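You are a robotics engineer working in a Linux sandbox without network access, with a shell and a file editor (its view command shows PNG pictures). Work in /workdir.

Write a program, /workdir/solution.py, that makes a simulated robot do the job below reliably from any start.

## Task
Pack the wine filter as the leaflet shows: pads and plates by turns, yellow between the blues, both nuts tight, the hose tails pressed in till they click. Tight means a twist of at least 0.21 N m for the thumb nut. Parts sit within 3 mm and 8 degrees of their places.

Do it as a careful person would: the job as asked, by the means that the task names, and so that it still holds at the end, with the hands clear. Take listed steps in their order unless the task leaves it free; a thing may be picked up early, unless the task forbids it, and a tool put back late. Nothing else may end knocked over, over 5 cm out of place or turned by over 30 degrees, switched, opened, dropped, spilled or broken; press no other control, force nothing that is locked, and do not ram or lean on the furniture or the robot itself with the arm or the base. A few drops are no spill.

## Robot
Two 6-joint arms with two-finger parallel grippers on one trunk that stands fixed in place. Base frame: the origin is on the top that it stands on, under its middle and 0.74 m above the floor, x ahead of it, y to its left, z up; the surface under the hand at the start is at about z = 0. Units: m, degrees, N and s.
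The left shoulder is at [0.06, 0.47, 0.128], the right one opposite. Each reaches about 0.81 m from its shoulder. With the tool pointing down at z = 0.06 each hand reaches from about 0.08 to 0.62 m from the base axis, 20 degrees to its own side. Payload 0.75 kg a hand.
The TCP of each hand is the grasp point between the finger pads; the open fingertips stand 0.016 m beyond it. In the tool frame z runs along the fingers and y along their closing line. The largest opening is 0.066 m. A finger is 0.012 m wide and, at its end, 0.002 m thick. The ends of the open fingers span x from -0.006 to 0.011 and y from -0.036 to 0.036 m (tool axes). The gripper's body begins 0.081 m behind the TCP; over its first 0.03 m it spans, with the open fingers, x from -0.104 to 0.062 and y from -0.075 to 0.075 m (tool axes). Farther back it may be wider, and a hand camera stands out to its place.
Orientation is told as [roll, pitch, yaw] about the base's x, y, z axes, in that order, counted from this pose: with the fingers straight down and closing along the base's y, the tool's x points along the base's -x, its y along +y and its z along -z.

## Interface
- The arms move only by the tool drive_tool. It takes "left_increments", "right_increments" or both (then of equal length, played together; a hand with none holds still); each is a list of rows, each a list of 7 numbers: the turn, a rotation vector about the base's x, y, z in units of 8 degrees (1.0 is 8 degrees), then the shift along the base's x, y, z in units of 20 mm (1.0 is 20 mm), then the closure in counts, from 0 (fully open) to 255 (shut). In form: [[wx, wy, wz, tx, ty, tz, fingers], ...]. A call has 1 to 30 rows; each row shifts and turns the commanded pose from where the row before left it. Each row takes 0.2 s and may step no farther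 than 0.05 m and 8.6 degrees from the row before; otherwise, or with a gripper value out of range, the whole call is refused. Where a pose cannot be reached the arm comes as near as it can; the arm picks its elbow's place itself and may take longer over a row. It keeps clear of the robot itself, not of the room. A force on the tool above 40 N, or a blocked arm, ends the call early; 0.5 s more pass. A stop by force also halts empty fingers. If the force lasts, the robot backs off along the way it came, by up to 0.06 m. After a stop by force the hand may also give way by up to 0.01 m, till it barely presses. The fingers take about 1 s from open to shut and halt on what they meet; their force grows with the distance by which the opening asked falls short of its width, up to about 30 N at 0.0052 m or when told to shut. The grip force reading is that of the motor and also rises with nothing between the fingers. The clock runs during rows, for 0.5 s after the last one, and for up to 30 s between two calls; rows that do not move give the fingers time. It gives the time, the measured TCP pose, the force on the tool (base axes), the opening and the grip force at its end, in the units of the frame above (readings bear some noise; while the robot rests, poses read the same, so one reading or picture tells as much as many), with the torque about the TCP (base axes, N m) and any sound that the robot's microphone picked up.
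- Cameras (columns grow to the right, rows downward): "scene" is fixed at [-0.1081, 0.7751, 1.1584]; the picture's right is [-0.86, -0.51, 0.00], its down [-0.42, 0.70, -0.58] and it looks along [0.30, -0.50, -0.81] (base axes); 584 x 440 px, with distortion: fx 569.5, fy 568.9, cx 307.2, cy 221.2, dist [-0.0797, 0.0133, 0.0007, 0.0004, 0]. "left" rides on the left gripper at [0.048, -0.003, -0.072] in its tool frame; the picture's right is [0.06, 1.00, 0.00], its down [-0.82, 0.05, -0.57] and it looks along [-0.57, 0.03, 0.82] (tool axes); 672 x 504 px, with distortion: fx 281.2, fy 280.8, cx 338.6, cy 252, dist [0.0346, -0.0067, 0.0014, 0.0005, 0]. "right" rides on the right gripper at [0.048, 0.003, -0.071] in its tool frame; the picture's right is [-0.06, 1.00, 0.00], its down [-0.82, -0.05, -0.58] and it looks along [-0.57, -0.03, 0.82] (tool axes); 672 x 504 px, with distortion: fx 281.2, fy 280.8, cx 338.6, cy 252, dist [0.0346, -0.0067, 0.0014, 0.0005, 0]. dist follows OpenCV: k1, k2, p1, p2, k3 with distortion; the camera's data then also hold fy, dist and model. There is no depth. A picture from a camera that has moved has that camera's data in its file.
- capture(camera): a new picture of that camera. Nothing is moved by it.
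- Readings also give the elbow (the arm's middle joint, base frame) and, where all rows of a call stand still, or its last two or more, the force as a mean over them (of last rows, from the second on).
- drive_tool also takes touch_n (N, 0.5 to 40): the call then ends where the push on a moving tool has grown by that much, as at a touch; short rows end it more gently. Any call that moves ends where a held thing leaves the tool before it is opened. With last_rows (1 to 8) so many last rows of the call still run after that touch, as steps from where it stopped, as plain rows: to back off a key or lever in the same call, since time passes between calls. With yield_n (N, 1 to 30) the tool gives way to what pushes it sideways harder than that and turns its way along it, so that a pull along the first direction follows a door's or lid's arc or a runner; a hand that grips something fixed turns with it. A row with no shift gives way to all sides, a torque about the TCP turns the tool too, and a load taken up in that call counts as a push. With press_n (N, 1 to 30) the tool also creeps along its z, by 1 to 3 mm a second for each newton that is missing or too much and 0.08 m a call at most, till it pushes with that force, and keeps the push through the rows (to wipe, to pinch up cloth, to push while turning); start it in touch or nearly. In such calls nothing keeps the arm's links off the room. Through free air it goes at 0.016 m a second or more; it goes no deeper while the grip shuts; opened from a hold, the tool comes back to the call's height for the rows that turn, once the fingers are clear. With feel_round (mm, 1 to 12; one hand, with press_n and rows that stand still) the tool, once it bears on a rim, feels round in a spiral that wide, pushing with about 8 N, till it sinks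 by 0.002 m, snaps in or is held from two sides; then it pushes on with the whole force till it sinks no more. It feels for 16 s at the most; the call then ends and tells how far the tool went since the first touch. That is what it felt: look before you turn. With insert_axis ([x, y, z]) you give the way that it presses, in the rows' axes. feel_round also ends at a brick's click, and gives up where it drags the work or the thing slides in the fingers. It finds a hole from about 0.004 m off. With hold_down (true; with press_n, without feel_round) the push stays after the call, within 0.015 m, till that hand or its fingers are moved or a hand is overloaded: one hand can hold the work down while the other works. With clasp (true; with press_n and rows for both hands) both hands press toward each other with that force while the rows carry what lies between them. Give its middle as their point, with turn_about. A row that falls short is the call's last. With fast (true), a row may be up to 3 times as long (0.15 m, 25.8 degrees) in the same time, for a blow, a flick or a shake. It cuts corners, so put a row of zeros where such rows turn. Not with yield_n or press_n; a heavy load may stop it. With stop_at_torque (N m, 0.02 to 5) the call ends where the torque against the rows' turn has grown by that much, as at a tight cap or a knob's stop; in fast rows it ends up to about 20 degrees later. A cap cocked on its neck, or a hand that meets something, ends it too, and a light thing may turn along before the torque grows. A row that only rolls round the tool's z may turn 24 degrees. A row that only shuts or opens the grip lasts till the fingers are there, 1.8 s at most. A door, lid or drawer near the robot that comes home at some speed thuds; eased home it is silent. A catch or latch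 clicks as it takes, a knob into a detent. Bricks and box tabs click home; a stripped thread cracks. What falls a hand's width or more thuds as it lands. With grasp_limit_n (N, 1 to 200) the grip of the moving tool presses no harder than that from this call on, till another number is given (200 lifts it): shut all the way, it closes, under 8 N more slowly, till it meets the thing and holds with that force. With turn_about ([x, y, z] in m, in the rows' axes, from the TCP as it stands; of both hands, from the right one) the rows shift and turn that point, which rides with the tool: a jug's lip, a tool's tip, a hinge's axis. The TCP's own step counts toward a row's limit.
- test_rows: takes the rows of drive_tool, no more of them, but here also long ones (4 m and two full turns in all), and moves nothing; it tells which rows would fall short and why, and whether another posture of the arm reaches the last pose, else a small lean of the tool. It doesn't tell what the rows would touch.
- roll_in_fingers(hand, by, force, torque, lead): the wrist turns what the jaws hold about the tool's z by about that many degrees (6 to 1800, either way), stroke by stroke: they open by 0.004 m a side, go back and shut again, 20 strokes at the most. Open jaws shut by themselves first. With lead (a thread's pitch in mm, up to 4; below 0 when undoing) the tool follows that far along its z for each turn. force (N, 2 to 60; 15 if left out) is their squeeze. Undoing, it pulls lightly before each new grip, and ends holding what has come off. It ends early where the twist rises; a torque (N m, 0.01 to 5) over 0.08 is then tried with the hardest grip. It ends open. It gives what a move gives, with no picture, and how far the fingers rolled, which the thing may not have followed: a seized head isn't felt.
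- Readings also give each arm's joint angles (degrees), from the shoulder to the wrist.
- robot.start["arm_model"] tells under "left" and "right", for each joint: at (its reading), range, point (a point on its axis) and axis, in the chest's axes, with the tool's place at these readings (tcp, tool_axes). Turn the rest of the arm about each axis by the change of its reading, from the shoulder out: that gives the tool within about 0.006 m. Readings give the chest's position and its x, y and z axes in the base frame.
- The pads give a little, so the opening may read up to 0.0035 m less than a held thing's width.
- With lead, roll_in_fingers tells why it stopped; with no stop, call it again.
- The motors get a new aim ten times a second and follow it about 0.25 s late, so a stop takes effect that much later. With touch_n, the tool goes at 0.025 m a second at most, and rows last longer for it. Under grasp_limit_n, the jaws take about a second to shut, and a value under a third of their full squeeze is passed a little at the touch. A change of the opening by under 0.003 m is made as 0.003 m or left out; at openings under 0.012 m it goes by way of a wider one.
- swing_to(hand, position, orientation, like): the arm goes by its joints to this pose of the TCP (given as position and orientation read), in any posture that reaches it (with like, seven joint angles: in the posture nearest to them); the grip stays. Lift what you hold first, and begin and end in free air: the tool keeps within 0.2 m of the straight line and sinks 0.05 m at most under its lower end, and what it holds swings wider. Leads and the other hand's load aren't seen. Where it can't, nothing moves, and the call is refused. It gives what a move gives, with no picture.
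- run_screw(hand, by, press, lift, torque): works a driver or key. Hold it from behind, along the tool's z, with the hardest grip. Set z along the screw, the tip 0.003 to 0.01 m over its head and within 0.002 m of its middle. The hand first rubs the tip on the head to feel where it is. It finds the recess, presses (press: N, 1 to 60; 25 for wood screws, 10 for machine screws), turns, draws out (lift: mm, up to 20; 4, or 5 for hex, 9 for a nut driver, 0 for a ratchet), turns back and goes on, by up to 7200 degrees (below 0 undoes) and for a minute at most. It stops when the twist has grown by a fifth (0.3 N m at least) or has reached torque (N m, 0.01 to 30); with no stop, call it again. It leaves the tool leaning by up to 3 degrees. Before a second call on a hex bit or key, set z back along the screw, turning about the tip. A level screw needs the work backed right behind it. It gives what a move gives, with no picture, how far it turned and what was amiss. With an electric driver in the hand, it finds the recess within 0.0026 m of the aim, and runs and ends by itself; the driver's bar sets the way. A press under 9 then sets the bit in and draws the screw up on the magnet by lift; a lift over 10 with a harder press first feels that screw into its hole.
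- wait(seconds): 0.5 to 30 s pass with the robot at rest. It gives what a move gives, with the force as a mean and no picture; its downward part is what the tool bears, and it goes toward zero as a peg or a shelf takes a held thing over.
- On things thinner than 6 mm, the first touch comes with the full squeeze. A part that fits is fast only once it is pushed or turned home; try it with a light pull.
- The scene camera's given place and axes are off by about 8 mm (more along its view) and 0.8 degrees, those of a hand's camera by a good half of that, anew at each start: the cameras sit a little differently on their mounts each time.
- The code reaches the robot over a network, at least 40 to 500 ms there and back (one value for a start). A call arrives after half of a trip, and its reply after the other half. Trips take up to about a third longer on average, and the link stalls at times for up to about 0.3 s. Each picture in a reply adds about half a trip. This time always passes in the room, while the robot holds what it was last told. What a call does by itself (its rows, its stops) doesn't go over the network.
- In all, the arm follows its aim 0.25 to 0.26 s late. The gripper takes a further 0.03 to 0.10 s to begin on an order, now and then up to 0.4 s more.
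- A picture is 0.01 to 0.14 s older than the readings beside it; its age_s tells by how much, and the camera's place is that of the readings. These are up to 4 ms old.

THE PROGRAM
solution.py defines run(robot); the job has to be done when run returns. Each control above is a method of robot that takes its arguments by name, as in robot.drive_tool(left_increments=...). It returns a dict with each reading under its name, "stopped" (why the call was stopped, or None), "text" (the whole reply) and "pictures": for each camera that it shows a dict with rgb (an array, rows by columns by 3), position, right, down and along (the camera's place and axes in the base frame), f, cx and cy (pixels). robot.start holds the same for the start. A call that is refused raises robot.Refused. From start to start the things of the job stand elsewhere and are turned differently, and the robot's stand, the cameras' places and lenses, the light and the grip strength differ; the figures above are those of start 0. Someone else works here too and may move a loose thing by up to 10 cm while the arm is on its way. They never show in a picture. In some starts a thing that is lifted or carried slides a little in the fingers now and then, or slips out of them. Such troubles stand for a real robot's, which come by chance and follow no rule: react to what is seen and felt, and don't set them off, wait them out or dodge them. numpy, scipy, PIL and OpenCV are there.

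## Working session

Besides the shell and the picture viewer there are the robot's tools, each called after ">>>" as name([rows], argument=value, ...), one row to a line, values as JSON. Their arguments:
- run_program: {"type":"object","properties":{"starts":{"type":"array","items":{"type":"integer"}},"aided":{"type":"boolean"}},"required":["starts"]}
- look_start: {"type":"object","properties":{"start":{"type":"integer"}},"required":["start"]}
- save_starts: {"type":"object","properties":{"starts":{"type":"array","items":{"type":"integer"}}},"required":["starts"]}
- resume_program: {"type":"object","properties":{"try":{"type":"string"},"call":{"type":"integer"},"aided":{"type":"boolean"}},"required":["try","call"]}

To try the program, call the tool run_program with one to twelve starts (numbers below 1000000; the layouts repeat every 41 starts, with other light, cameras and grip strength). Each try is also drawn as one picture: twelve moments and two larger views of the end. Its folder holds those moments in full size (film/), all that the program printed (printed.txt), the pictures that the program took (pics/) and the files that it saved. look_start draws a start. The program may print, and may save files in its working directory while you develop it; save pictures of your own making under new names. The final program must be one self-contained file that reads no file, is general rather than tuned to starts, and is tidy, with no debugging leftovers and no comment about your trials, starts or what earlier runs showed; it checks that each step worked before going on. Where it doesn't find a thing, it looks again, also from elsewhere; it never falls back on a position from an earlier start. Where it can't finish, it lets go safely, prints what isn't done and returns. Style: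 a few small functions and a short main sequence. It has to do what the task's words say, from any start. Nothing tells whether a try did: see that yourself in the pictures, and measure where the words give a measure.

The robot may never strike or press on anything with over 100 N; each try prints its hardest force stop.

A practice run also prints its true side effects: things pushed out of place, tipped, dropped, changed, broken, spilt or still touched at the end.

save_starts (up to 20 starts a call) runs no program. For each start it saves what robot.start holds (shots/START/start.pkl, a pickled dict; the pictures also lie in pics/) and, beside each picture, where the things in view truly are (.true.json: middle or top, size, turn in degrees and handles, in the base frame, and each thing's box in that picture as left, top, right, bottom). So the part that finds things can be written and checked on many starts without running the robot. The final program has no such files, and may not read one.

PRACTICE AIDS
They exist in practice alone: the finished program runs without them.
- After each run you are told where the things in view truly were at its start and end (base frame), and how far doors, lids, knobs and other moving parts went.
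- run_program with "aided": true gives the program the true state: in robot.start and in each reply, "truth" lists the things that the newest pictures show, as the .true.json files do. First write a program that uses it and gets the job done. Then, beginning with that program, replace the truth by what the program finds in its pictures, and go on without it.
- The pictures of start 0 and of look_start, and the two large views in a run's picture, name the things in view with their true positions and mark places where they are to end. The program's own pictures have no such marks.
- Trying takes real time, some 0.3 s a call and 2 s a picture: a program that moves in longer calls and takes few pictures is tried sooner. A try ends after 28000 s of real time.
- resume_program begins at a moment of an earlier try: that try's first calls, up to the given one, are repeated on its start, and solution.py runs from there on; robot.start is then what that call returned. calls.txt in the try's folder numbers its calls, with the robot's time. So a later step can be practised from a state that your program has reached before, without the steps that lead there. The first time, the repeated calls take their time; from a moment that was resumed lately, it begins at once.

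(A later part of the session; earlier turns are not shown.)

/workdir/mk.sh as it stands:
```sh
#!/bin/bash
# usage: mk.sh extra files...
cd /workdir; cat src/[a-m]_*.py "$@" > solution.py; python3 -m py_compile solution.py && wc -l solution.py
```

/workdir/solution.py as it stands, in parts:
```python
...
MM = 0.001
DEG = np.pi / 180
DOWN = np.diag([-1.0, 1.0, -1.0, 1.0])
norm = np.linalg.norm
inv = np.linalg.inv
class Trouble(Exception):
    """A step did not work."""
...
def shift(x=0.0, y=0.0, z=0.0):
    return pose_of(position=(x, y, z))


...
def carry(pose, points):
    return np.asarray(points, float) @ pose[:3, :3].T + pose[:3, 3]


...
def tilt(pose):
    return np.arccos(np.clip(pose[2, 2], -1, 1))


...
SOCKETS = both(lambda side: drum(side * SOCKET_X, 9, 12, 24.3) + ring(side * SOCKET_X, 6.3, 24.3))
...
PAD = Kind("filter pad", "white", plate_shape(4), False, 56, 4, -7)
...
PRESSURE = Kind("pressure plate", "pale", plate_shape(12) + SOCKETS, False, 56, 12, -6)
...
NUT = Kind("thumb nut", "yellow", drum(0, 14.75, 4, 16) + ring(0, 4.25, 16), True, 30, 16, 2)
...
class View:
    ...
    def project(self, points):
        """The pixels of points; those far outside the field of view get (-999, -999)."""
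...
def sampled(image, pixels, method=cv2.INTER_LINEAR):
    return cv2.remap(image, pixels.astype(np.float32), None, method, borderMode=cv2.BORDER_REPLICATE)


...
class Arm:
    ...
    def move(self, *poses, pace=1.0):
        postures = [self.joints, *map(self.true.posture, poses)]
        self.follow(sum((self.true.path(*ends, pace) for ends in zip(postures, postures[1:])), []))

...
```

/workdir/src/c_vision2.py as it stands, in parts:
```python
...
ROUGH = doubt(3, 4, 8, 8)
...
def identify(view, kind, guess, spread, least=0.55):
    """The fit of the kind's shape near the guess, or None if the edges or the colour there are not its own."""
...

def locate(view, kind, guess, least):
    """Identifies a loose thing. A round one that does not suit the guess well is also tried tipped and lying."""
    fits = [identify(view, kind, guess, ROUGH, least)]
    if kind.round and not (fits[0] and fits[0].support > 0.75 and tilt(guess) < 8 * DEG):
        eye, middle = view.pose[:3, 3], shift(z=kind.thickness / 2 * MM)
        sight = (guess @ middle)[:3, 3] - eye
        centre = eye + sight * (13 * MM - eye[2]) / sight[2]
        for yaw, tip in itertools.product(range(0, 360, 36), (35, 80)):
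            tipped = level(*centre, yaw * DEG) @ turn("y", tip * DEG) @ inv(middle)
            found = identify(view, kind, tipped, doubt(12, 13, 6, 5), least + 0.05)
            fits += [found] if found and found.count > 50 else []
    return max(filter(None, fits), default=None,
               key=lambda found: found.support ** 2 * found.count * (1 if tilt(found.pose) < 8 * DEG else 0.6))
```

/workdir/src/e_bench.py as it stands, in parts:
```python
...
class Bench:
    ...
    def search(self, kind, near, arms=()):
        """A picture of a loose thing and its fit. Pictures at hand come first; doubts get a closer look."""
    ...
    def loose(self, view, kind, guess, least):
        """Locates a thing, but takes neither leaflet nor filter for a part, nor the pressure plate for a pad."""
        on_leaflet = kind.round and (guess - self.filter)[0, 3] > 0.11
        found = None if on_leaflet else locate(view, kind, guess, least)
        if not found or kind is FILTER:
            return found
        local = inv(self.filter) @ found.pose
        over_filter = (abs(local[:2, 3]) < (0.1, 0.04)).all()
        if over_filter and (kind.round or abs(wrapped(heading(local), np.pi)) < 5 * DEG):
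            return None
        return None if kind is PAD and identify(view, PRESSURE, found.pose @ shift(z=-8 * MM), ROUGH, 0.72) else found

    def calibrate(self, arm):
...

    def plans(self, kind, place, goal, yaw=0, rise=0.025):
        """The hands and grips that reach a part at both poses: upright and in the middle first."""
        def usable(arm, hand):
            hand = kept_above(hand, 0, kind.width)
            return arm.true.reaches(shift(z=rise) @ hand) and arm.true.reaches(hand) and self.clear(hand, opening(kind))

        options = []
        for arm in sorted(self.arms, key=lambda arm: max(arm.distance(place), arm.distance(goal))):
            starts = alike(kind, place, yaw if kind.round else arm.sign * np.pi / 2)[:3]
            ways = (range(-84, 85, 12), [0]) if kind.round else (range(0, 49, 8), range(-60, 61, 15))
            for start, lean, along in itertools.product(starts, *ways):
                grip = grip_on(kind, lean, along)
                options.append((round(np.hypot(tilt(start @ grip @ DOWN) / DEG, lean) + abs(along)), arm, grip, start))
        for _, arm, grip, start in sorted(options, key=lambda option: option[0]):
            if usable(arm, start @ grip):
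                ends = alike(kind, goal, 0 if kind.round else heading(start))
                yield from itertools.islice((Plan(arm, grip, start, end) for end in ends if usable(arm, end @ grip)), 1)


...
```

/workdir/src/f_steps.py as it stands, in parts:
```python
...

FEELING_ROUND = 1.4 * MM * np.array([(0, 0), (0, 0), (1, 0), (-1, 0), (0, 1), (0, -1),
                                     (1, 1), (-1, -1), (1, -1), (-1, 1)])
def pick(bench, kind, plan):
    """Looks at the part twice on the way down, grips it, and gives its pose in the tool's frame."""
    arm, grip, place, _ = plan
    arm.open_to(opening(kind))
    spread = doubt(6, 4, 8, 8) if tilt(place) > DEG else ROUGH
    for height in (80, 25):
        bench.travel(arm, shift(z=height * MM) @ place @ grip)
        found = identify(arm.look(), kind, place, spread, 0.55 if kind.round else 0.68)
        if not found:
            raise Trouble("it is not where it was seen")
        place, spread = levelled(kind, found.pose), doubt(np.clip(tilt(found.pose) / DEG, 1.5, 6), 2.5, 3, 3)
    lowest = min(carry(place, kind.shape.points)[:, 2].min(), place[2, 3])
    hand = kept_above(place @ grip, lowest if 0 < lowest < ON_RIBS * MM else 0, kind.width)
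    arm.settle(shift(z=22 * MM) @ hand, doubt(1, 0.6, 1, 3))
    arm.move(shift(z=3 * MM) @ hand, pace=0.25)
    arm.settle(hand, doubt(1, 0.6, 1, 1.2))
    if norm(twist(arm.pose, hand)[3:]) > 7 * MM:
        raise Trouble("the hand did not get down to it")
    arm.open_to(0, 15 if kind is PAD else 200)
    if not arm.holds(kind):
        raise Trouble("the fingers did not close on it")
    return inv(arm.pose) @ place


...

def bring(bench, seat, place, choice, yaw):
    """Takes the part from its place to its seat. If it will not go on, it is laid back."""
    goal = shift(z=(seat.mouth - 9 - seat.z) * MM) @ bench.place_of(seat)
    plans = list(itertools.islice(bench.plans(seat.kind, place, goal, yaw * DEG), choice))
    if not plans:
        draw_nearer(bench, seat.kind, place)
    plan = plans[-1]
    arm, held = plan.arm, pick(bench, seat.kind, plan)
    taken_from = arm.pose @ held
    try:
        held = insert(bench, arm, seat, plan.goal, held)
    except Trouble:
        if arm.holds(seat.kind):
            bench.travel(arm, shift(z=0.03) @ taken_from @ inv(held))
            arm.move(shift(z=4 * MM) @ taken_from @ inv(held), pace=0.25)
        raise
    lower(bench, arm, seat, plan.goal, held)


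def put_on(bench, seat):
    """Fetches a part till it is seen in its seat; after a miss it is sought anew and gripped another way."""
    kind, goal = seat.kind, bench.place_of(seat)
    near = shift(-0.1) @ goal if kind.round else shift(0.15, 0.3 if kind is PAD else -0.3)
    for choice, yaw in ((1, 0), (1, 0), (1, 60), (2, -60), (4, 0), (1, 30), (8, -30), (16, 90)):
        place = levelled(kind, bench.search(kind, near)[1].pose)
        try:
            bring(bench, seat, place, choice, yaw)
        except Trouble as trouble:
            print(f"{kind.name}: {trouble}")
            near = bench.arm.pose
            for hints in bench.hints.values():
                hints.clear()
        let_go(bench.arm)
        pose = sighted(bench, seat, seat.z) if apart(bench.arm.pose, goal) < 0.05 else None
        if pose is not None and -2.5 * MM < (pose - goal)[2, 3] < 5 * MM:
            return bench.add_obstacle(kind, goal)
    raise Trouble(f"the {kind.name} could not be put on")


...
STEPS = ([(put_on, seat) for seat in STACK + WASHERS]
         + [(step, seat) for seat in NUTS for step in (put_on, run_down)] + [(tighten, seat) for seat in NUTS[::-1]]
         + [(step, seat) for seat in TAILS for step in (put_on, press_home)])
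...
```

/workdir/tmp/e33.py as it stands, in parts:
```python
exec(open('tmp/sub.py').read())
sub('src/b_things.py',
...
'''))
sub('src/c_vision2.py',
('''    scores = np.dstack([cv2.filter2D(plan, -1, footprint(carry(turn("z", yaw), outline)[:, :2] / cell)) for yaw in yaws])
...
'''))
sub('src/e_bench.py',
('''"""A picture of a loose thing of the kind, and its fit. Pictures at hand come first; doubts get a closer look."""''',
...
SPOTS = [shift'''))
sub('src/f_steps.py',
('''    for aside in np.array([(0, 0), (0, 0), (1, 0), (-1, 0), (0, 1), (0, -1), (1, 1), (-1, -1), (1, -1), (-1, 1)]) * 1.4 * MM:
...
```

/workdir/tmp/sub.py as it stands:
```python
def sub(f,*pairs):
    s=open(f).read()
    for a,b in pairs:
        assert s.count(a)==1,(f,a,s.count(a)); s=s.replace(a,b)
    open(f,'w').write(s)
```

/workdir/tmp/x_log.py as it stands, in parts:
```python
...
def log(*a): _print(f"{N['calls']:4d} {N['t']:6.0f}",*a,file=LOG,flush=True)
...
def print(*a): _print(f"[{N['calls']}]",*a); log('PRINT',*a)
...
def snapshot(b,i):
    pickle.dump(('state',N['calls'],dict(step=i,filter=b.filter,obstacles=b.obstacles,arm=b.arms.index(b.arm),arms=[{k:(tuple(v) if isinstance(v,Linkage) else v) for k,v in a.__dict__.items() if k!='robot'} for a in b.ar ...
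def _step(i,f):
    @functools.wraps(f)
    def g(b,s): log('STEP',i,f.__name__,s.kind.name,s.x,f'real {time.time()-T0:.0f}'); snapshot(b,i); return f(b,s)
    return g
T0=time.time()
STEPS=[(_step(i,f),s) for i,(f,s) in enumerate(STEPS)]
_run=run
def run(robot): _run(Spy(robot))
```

```bash
cd /workdir && cat > tmp/e34.py <<'E'
exec(open('tmp/sub.py').read())
sub('src/c_vision2.py',
('''def locate(view, kind, guess, least):''','''def has_sockets(view, kind, pose):
    """Whether a plate's top is marked where the pressure plate has its sockets; a pad is plain there."""
    pixels = view.project(carry(pose @ shift(z=(kind.thickness - PRESSURE.thickness) * MM), SOCKETS.points))
    return np.median(norm(sampled(view.grain, pixels[None])[0], axis=1)) > 0.42


def locate(view, kind, guess, least):'''))
sub('src/e_bench.py',
('''locate(view, kind, guess, least)
''','''locate(view, kind, guess, 0.6 if kind is PRESSURE else least)
'''),
('''        return None if kind is PAD and identify(view, PRESSURE, found.pose @ shift(z=-8 * MM), ROUGH, 0.72) else found
''','''        mixed_up = kind in (PAD, PRESSURE) and has_sockets(view, kind, found.pose) != (kind is PRESSURE)
        return None if mixed_up else found
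'''),
('''    def plans(self, kind, place, goal, yaw=0, rise=0.025):
        """The hands and grips that reach a part at both poses: upright and in the middle first."""
''','''    def plans(self, kind, place, goal, yaw=0, offset=0, rise=0.025):
        """The hands and grips that reach a part at both poses: upright ones near the yaw or offset (mm) come first."""
'''),
('''                options.append((round(np.hypot(tilt(start @ grip @ DOWN) / DEG, lean) + abs(along)), arm, grip, start))
''','''                cost = np.hypot(tilt(start @ grip @ DOWN) / DEG, lean) + abs(along - offset)
                options.append((round(cost), arm, grip, start))
'''))
sub('src/f_steps.py',
('''    return inv(arm.pose) @ place
''','''    held = inv(arm.pose) @ place
    return shift(y=-held[1, 3]) @ held
'''),
('''def bring(bench, seat, place, choice, yaw):''','''def bring(bench, seat, place, rank, yaw, offset):'''),
('''bench.plans(seat.kind, place, goal, yaw * DEG), choice))''','''bench.plans(seat.kind, place, goal, yaw * DEG, offset), rank))'''),
('''    taken_from = arm.pose @ held
''','''    taken_from = arm.pose @ held
    if seat.kind is NUT and tilt(place) > 20 * DEG and tilt(plan.grip @ DOWN) > 40 * DEG:
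        arm.move(shift(*0.018 * place[:2, 2] / norm(place[:2, 2]), 3 * MM) @ arm.pose, pace=0.2)
        raise Trouble("it had to be drawn off what it leant on")
'''),
('''    for choice, yaw in ((1, 0), (1, 0), (1, 60), (2, -60), (4, 0), (1, 30), (8, -30), (16, 90)):
''','''    for way in WAYS:
'''),
('''bring(bench, seat, place, choice, yaw)''','''bring(bench, seat, place, *way)'''),
('''FEELING_ROUND = 1.4''','''# The ways to grip, in turn: the plan's rank, the hand's yaw on a round part (degrees), its offset along a plate (mm).
WAYS = ((1, 0, 0), (1, 0, 15), (1, -30, -15), (1, 60, 30), (2, -60, -30),
        (4, 0, 0), (1, 30, 15), (8, -30, -15), (1, 90, 0), (16, 0, 0))
FEELING_ROUND = 1.4'''))
sub('tmp/x_log.py',("STEPS=[(_step(i,f),s) for i,(f,s) in enumerate(STEPS)]\n","""_persist=persist; _n=[0]
def persist(b,f,s):
    i=_n[0]; _n[0]+=1; log('STEP',i,f.__name__,s.kind.name,s.x,f'real {time.time()-T0:.0f}'); snapshot(b,i); return _persist(b,f,s)
"""))
E
python3 tmp/e34.py && ./mk.sh && awk 'length>120' solution.py; ./mk.sh tmp/x_log.py; cat > tmp/an38.py <<'E'
import re,glob,numpy as np,collections
D=collections.defaultdict(list)
for f in glob.glob('runs/028_*/log.txt')+glob.glob('runs/03[124]_*/log.txt'):
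    for l in open(f):
        m=re.search(r'in_hand (\w+) \((\S+) (\S+) .* s(0\.\d+)',l)
        if m and float(m[4])>.6: D[m[1]].append(float(m[3]))
for k,v in D.items(): print(k,len(v),np.percentile(v,[1,10,50,90,99]))
E
python3 tmp/an38.py
```

```text
1126 solution.py
1196 solution.py
pad 444 [-0.6 -0.3 -0.1  0.3  0.4]
plate 472 [-0.6 -0.4  0.   0.3  0.6]
washer 191 [-0.6  -0.3   0.    0.3   0.41]
nut 183 [-0.618 -0.3    0.     0.4    1.972]
tail 160 [-0.7 -0.3  0.   0.3  0.6]
```

```bash
cd /workdir && sed -i 's/if seat.kind is NUT and tilt(place) > 20 \* DEG and/if seat.kind is NUT and 20 < tilt(place) \/ DEG < 60 and/' src/f_steps.py && grep -n "20 < tilt" src/f_steps.py && ./mk.sh tmp/x_log.py
```

```text
132:    if seat.kind is NUT and 20 < tilt(place) / DEG < 60 and tilt(plan.grip @ DOWN) > 40 * DEG:
1196 solution.py
```

>>> run_program(starts=[55,96,137,64,35])

```text
start 55: the program ran to its end; ended at 1098 s after 626 calls; force stops 0; side effects: none; picture: runs/035_start55/film.png
truly, at the start (base frame, m): filter pad middle [0.275, 0.301, 0.018], turned -75.0 degrees; blue filter plate middle [0.121, -0.246, 0.02], turned -93.0 degrees; filter pad middle [0.359, 0.324, 0.018], turned -75.0 degrees; yellow filter plate middle [0.294, -0.256, 0.02], turned -93.0 degrees; filter pad middle [0.443, 0.347, 0.018], turned -75.0 degrees; blue filter plate middle [0.208, -0.251, 0.02], turned -93.0 degrees; filter pad middle [0.527, 0.37, 0.018], turned -75.0 degrees; pressure plate middle [0.381, -0.261, 0.028], turned -93.0 degrees; thick washer middle [0.244, 0.098, 0.018], turned -100.0 degrees; thick washer middle [0.219, -0.052, 0.018], turned -100.0 degrees; thumb nut middle [0.276, 0.165, 0.016], turned -123.0 degrees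; hose tail middle [0.235, 0.047, 0.033], turned -100.0 degrees; thumb nut middle [0.209, -0.109, 0.016], turned -100.0 degrees; hose tail middle [0.227, -0.001, 0.033], turned -100.0 degrees; fittings block middle [0.231, 0.023, 0.01], turned -100.0 degrees; pad rest middle [0.401, 0.336, 0.008], turned -75.0 degrees
truly, at the end (base frame, m): filter pad middle [0.325, 0.017, 0.032], turned -89.0 degrees; blue filter plate middle [0.324, 0.016, 0.038], turned -90.0 degrees; filter pad middle [0.324, 0.016, 0.044], turned -90.0 degrees; yellow filter plate middle [0.324, 0.017, 0.05], turned -90.0 degrees; filter pad middle [0.324, 0.016, 0.056], turned -89.0 degrees; blue filter plate middle [0.323, 0.016, 0.062], turned -89.0 degrees; filter pad middle [0.325, 0.016, 0.068], turned -89.0 degrees; pressure plate middle [0.323, 0.015, 0.082], turned -89.0 degrees; thick washer middle [0.323, 0.089, 0.084], turned -104.0 degrees; thumb nut middle [0.323, 0.088, 0.094], turned -107.0 degrees; hose tail middle [0.323, 0.039, 0.107], turned -103.0 degrees; thumb nut middle [0.325, -0.056, 0.094], turned -98.0 degrees; hose tail middle [0.324, -0.009, 0.107], turned -100.0 degrees; plate rest middle [0.251, -0.254, 0.008], turned -93.0 degrees; pad rest middle [0.401, 0.336, 0.008], turned -75.0 degrees; fittings block middle [0.23, 0.021, 0.01], turned -99.0 degrees
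[310] thumb nut: it does not sit in the fingers
[328] thumb nut: it had to be drawn off what it leant on
[528] thumb nut: tight at 0.34 N m
[551] thumb nut: tight at 0.34 N m
[624] The filter is packed.

start 96: the program ran to its end; ended at 1200 s after 667 calls; force stops 0; side effects: none; picture: runs/035_start96/film.png
truly, at the start (base frame, m): filter pad middle [0.275, 0.301, 0.018], turned -75.0 degrees; blue filter plate middle [0.121, -0.246, 0.02], turned -93.0 degrees; filter pad middle [0.359, 0.324, 0.018], turned -75.0 degrees; yellow filter plate middle [0.294, -0.256, 0.02], turned -93.0 degrees; filter pad middle [0.443, 0.347, 0.018], turned -75.0 degrees; blue filter plate middle [0.207, -0.251, 0.02], turned -93.0 degrees; filter pad middle [0.527, 0.37, 0.018], turned -75.0 degrees; pressure plate middle [0.381, -0.261, 0.028], turned -93.0 degrees; thick washer middle [0.244, 0.098, 0.018], turned -100.0 degrees; thick washer middle [0.219, -0.052, 0.018], turned -100.0 degrees; thumb nut middle [0.276, 0.165, 0.016], turned -123.0 degrees; hose tail middle [0.235, 0.047, 0.033], turned -100.0 degrees; thumb nut middle [0.209, -0.109, 0.016], turned -100.0 degrees; hose tail middle [0.227, -0.001, 0.033], turned -100.0 degrees; plate rest middle [0.251, -0.254, 0.008], turned -93.0 degrees; fittings block middle [0.231, 0.023, 0.01], turned -100.0 degrees
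truly, at the end (base frame, m): filter pad middle [0.325, 0.016, 0.032], turned -89.0 degrees; blue filter plate middle [0.324, 0.015, 0.038], turned -89.0 degrees; filter pad middle [0.324, 0.016, 0.044], turned -90.0 degrees; yellow filter plate middle [0.324, 0.016, 0.05], turned -90.0 degrees; filter pad middle [0.324, 0.016, 0.056], turned -90.0 degrees; blue filter plate middle [0.324, 0.017, 0.062], turned -89.0 degrees; filter pad middle [0.324, 0.017, 0.068], turned -89.0 degrees; pressure plate middle [0.323, 0.016, 0.082], turned -90.0 degrees; thick washer middle [0.324, 0.088, 0.084], turned -103.0 degrees; thick washer middle [0.325, -0.056, 0.084], turned -102.0 degrees; thumb nut middle [0.323, 0.088, 0.094], turned 148.0 degrees; hose tail middle [0.323, 0.04, 0.107], turned -107.0 degrees; thumb nut middle [0.325, -0.056, 0.094], turned -99.0 degrees; hose tail middle [0.324, -0.008, 0.107], turned -100.0 degrees; plate rest middle [0.251, -0.254, 0.008], turned -93.0 degrees; pad rest middle [0.401, 0.335, 0.008], turned -75.0 degrees
[301] thumb nut: it does not sit in the fingers
[321] thumb nut: it had to be drawn off what it leant on
[333] thumb nut: the hand did not get down to it
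[546] thumb nut: tight at 0.34 N m
[573] thumb nut: tight at 0.39 N m
[665] The filter is packed.

start 137: the program ran to its end; ended at 1122 s after 655 calls; force stops 1, the hardest at 40 N; side effects: none; picture: runs/035_start137/film.png
truly, at the start (base frame, m): filter pad middle [0.275, 0.301, 0.018], turned -75.0 degrees; blue filter plate middle [0.121, -0.246, 0.02], turned -93.0 degrees; filter pad middle [0.359, 0.324, 0.018], turned -75.0 degrees; yellow filter plate middle [0.294, -0.256, 0.02], turned -93.0 degrees; filter pad middle [0.443, 0.347, 0.018], turned -75.0 degrees; blue filter plate middle [0.208, -0.251, 0.02], turned -93.0 degrees; filter pad middle [0.527, 0.37, 0.018], turned -75.0 degrees; pressure plate middle [0.381, -0.261, 0.028], turned -93.0 degrees; thick washer middle [0.244, 0.098, 0.018], turned -100.0 degrees; thick washer middle [0.219, -0.052, 0.018], turned -100.0 degrees; thumb nut middle [0.276, 0.165, 0.016], turned -123.0 degrees; hose tail middle [0.235, 0.047, 0.033], turned -100.0 degrees; thumb nut middle [0.209, -0.109, 0.016], turned -100.0 degrees; hose tail middle [0.227, -0.001, 0.033], turned -100.0 degrees; fittings block middle [0.231, 0.023, 0.01], turned -100.0 degrees; leaflet middle [0.596, -0.095, 0.133], turned -103.0 degrees
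truly, at the end (base frame, m): filter pad middle [0.324, 0.017, 0.032], turned -89.0 degrees; blue filter plate middle [0.324, 0.016, 0.038], turned -89.0 degrees; filter pad middle [0.324, 0.017, 0.044], turned -89.0 degrees; yellow filter plate middle [0.324, 0.016, 0.05], turned -89.0 degrees; filter pad middle [0.324, 0.016, 0.056], turned -89.0 degrees; blue filter plate middle [0.325, 0.016, 0.062], turned -89.0 degrees; filter pad middle [0.325, 0.016, 0.068], turned -89.0 degrees; pressure plate middle [0.324, 0.015, 0.082], turned -89.0 degrees; thick washer middle [0.323, 0.089, 0.084], turned -103.0 degrees; thumb nut middle [0.323, 0.088, 0.094], turned -71.0 degrees; hose tail middle [0.324, 0.039, 0.107], turned -115.0 degrees; thumb nut middle [0.325, -0.056, 0.094], turned -77.0 degrees; hose tail middle [0.324, -0.009, 0.107], turned -107.0 degrees; plate rest middle [0.251, -0.254, 0.008], turned -93.0 degrees; pad rest middle [0.401, 0.336, 0.008], turned -75.0 degrees; fittings block middle [0.227, 0.024, 0.01], turned -98.0 degrees
[311] thumb nut: it does not sit in the fingers
[327] thumb nut: it had to be drawn off what it leant on
[536] thumb nut: tight at 0.38 N m
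[553] thumb nut: tight at 0.35 N m
[653] The filter is packed.

start 64: the program ran to its end; ended at 1275 s after 675 calls; force stops 0; side effects: none; picture: runs/035_start64/film.png
truly, at the start (base frame, m): filter pad middle [0.089, 0.252, 0.018], turned -80.0 degrees; blue filter plate middle [0.261, -0.251, 0.02], turned -77.0 degrees; filter pad middle [0.175, 0.266, 0.018], turned -80.0 degrees; yellow filter plate middle [0.43, -0.212, 0.02], turned -77.0 degrees; filter pad middle [0.261, 0.281, 0.018], turned -80.0 degrees; blue filter plate middle [0.345, -0.231, 0.02], turned -77.0 degrees; filter pad middle [0.346, 0.295, 0.018], turned -80.0 degrees; pressure plate middle [0.503, -0.126, 0.027], turned -71.0 degrees; thick washer middle [0.115, 0.061, 0.018], turned -54.0 degrees; thick washer middle [0.204, -0.061, 0.018], turned -54.0 degrees; thumb nut middle [0.08, 0.108, 0.016], turned -54.0 degrees; hose tail middle [0.145, 0.019, 0.033], turned -54.0 degrees; thumb nut middle [0.239, -0.108, 0.016], turned -54.0 degrees; hose tail middle [0.174, -0.02, 0.033], turned -54.0 degrees; plate rest middle [0.388, -0.222, 0.008], turned -77.0 degrees; pad rest middle [0.218, 0.273, 0.008], turned -80.0 degrees
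truly, at the end (base frame, m): filter pad middle [0.291, 0.018, 0.044], turned -78.0 degrees; blue filter plate middle [0.29, 0.018, 0.038], turned -78.0 degrees; filter pad middle [0.292, 0.017, 0.032], turned 102.0 degrees; yellow filter plate middle [0.291, 0.018, 0.05], turned -78.0 degrees; filter pad middle [0.292, 0.017, 0.056], turned 102.0 degrees; blue filter plate middle [0.291, 0.018, 0.062], turned -78.0 degrees; filter pad middle [0.291, 0.017, 0.068], turned 102.0 degrees; pressure plate middle [0.291, 0.018, 0.082], turned -78.0 degrees; thick washer middle [0.277, 0.088, 0.084], turned -46.0 degrees; thick washer middle [0.306, -0.053, 0.084], turned -53.0 degrees; thumb nut middle [0.306, -0.053, 0.094], turned -15.0 degrees; hose tail middle [0.286, 0.041, 0.107], turned -53.0 degrees; thumb nut middle [0.277, 0.088, 0.094], turned -18.0 degrees; hose tail middle [0.296, -0.006, 0.107], turned -73.0 degrees; pad rest middle [0.218, 0.273, 0.008], turned -80.0 degrees; plate rest middle [0.386, -0.222, 0.008], turned -77.0 degrees
[226] pressure plate: the hand did not get down to it
[555] thumb nut: tight at 0.36 N m
[578] thumb nut: tight at 0.33 N m
[673] The filter is packed.

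start 35: the program ran to its end; ended at 1117 s after 619 calls; force stops 0; side effects: none; picture: runs/035_start35/film.png
truly, at the start (base frame, m): filter pad middle [0.108, 0.263, 0.018], turned -93.0 degrees; blue filter plate middle [0.328, -0.365, 0.02], turned -83.0 degrees; filter pad middle [0.195, 0.258, 0.018], turned -93.0 degrees; yellow filter plate middle [0.501, -0.345, 0.02], turned -83.0 degrees; filter pad middle [0.281, 0.253, 0.018], turned -93.0 degrees; blue filter plate middle [0.414, -0.355, 0.02], turned -83.0 degrees; filter pad middle [0.368, 0.247, 0.018], turned -93.0 degrees; pressure plate middle [0.587, -0.335, 0.028], turned -83.0 degrees; thick washer middle [0.244, 0.042, 0.018], turned -77.0 degrees; thick washer middle [0.278, -0.106, 0.018], turned -77.0 degrees; thumb nut middle [0.231, 0.099, 0.016], turned -77.0 degrees; hose tail middle [0.256, -0.009, 0.033], turned -77.0 degrees; thumb nut middle [0.291, -0.163, 0.016], turned -77.0 degrees; hose tail middle [0.266, -0.055, 0.033], turned -77.0 degrees; fittings block middle [0.261, -0.032, 0.01], turned -77.0 degrees; pad rest middle [0.238, 0.255, 0.008], turned -93.0 degrees
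truly, at the end (base frame, m): filter pad middle [0.366, -0.036, 0.032], turned 98.0 degrees; blue filter plate middle [0.367, -0.034, 0.038], turned -83.0 degrees; filter pad middle [0.366, -0.035, 0.044], turned -82.0 degrees; yellow filter plate middle [0.367, -0.034, 0.05], turned -82.0 degrees; filter pad middle [0.366, -0.035, 0.056], turned -82.0 degrees; blue filter plate middle [0.367, -0.034, 0.062], turned -83.0 degrees; filter pad middle [0.366, -0.034, 0.068], turned -83.0 degrees; pressure plate middle [0.367, -0.036, 0.082], turned -82.0 degrees; thick washer middle [0.357, 0.037, 0.084], turned -73.0 degrees; thumb nut middle [0.377, -0.106, 0.094], turned -70.0 degrees; hose tail middle [0.363, -0.012, 0.107], turned -121.0 degrees; thumb nut middle [0.357, 0.036, 0.094], turned -25.0 degrees; hose tail middle [0.37, -0.059, 0.107], turned -75.0 degrees; pad rest middle [0.238, 0.255, 0.008], turned -93.0 degrees; plate rest middle [0.457, -0.35, 0.008], turned -83.0 degrees; fittings block middle [0.261, -0.034, 0.01], turned -77.0 degrees
[510] thumb nut: tight at 0.35 N m
[529] thumb nut: tight at 0.35 N m
[617] The filter is packed.
```

```bash
cd /workdir && grep -B7 -A4 "passed its limit" runs/035_start137/log.txt | cut -c1-150; for s in 55 96 137 64 35; do grep STEP runs/035_start$s/log.txt | awk '{printf "%d ", $1-p; p=$1}'; echo; done; python3 tmp/stat.py w 035; sed -n '/STEP 7/,/STEP 8/p' runs/035_start64/log.txt | cut -c1-130 | tail -22
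```

```text
 582   1014 STEP 17 press_home hose tail 24 real 837
 584   1017   plan left lean 0 x 2 (333.1 46.6 83.5 h0 t0.0) (333.1 46.6 83.5 h0 t0.0)
 585   1017   v116 press_home tail (332.7 46.1 84.9 h0 t0.1) d [-0.0 -0.1 0.0 | -0.4 -0.6 1.4] s0.85 n79
 588   1021   shut 8.8 [-1.8  2.6  0.8]
 594   1031   plan left lean 0 x 2 (333.1 46.6 83.5 h0 t0.0) (333.1 46.6 83.5 h0 t0.0)
 595   1031   v117 press_home tail (333.0 45.7 84.6 h-0 t0.1) d [0.1 -0.1 -0.0 | -0.1 -1.0 1.1] s0.84 n78
 598   1035   shut 8.8 [ 3.9 -5.8  4.2]
 599   1038   REPLY stopped in row 9 (left hand): the force on the tool passed its limit at 40 N (the readings are from after the stop); the commanded
 602   1042 STEP 18 put_on hose tail -24 real 878
 602   1042   v95 search tail (233.9 7.7 10.3 h0 t0.5) d [-0.1 0.5 0.0 | -0.1 -0.3 -0.7] s0.79 n76
 604   1045   v118 search tail (233.0 7.1 11.2 h0 t0.1) d [-0.0 -0.5 0.0 | -0.9 -0.6 0.9] s0.85 n79
 604   1045   plan right lean -12 x 0 (233.0 7.1 11.2 h-0 t0.0) (333.9 -1.3 85.0 h0 t0.0)
30 32 24 26 20 29 21 27 30 25 29 61 64 24 68 20 23 21 12 28 
30 25 30 24 28 34 21 25 23 22 24 73 71 25 68 25 27 24 28 28 
30 29 23 24 32 35 22 26 28 19 28 60 67 21 73 21 17 27 20 31 
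30 32 24 24 28 25 21 25 43 25 32 27 69 60 71 21 23 21 22 25 
30 26 29 28 38 24 24 31 26 23 26 22 64 26 74 21 19 28 17 22 
start137 1 1 1 1 1 1 1 1 1 2 1 1 1 1
start35 1 1 1 2 1 1 1 1 1 1 1 1 1 1
start55 1 1 1 1 1 1 1 1 1 1 1 1 1 1
start64 1 1 1 1 1 1 1 1 1 2 1 1 1 1
start96 1 1 1 1 1 1 1 1 1 1 1 1 1 1
 216    434   v59 search plate (512.6 -124.2 13.8 h110 t9.3) d [-8.6 -3.6 -10.4 | -4.4 6.8 2.8] s0.83 n370
 218    438   v60 search plate (511.9 -123.0 15.4 h110 t8.9) d [0.2 0.4 -0.1 | -0.7 1.2 1.6] s0.87 n370
 218    438   plan right lean 8 x 4 (511.9 -123.0 15.4 h-70 t8.9) (298.1 19.4 97.4 h-78 t0.0)
 221    446   v61 pick plate (513.4 -123.4 16.6 h-71 t9.5) d [-0.5 -0.1 -0.1 | 1.5 -0.4 1.2] s0.88 n267
 223    448   v62 pick plate (512.8 -124.0 16.7 h-71 t9.5) d [-0.0 0.0 -0.1 | -0.5 -0.7 0.1] s0.88 n271
 226    453   UNSETTLED [0.1 -0.4 0.2 | 0.6 -0.8 6.9] [ 0.3 -1.3 17.1]
 226    453 PRINT pressure plate: the hand did not get down to it
 230    463   v63 search plate (512.0 -122.3 15.4 h110 t8.8) d [-8.4 -2.6 -2.8 | -2.0 -0.3 4.4] s0.89 n378
 232    465   v64 search plate (511.8 -122.8 15.3 h110 t8.9) d [-0.1 0.0 -0.0 | -0.2 -0.5 -0.1] s0.89 n379
 232    465   plan right lean 8 x 19 (511.8 -122.8 15.3 h-70 t8.9) (298.1 19.4 97.4 h-78 t0.0)
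 235    473   v65 pick plate (513.5 -123.3 16.5 h-71 t9.4) d [-0.5 -0.2 -0.2 | 1.7 -0.6 1.2] s0.92 n272
 237    475   v66 pick plate (512.9 -123.6 16.9 h-71 t9.4) d [0.0 0.1 -0.1 | -0.7 -0.2 0.4] s0.90 n249
 240    479   UNSETTLED [0.2 -0.1 0.2 | -0.5 -0.4 4.6] [ 4.3  3.2 15.9]
 241    480   shut 55.7 [ 8.2  4.5 13.5]
 241    480   picked [0.5 -0.5 0.2 | 0.4 0.0 5.0]
 244    486   v67 in_hand plate (17.7 0.3 17.2 h-0 t171.8) d [-0.2 0.3 -0.3 | -0.2 0.3 0.0] s0.81 n213
 244    486   v67 in_hand plate (17.7 0.3 17.2 h-0 t171.8) d [-0.2 0.3 -0.3 | -0.2 0.3 0.0] s0.80 n213
 247    495   wiggled [0.0 0.4 -0.2 | -0.0 -1.5 -2.1] [1.7 5.2 0. ]
 248    495   v68 in_hand plate (17.7 0.3 17.1 h-0 t171.8) d [-0.1 0.0 -0.0 | 0.0 0.0 -0.1] s0.81 n217
 248    495   v68 in_hand plate (17.7 0.3 17.1 h-0 t171.8) d [-0.1 0.0 -0.0 | 0.0 0.0 -0.1] s0.81 n217
 252    501   v69 sighted plate (298.1 19.1 69.8 h102 t0.3) d [-0.2 -0.3 0.1 | -0.1 -0.3 -0.2] s0.81 n235
 252    501 STEP 8 put_on thick washer 72 real 375
```

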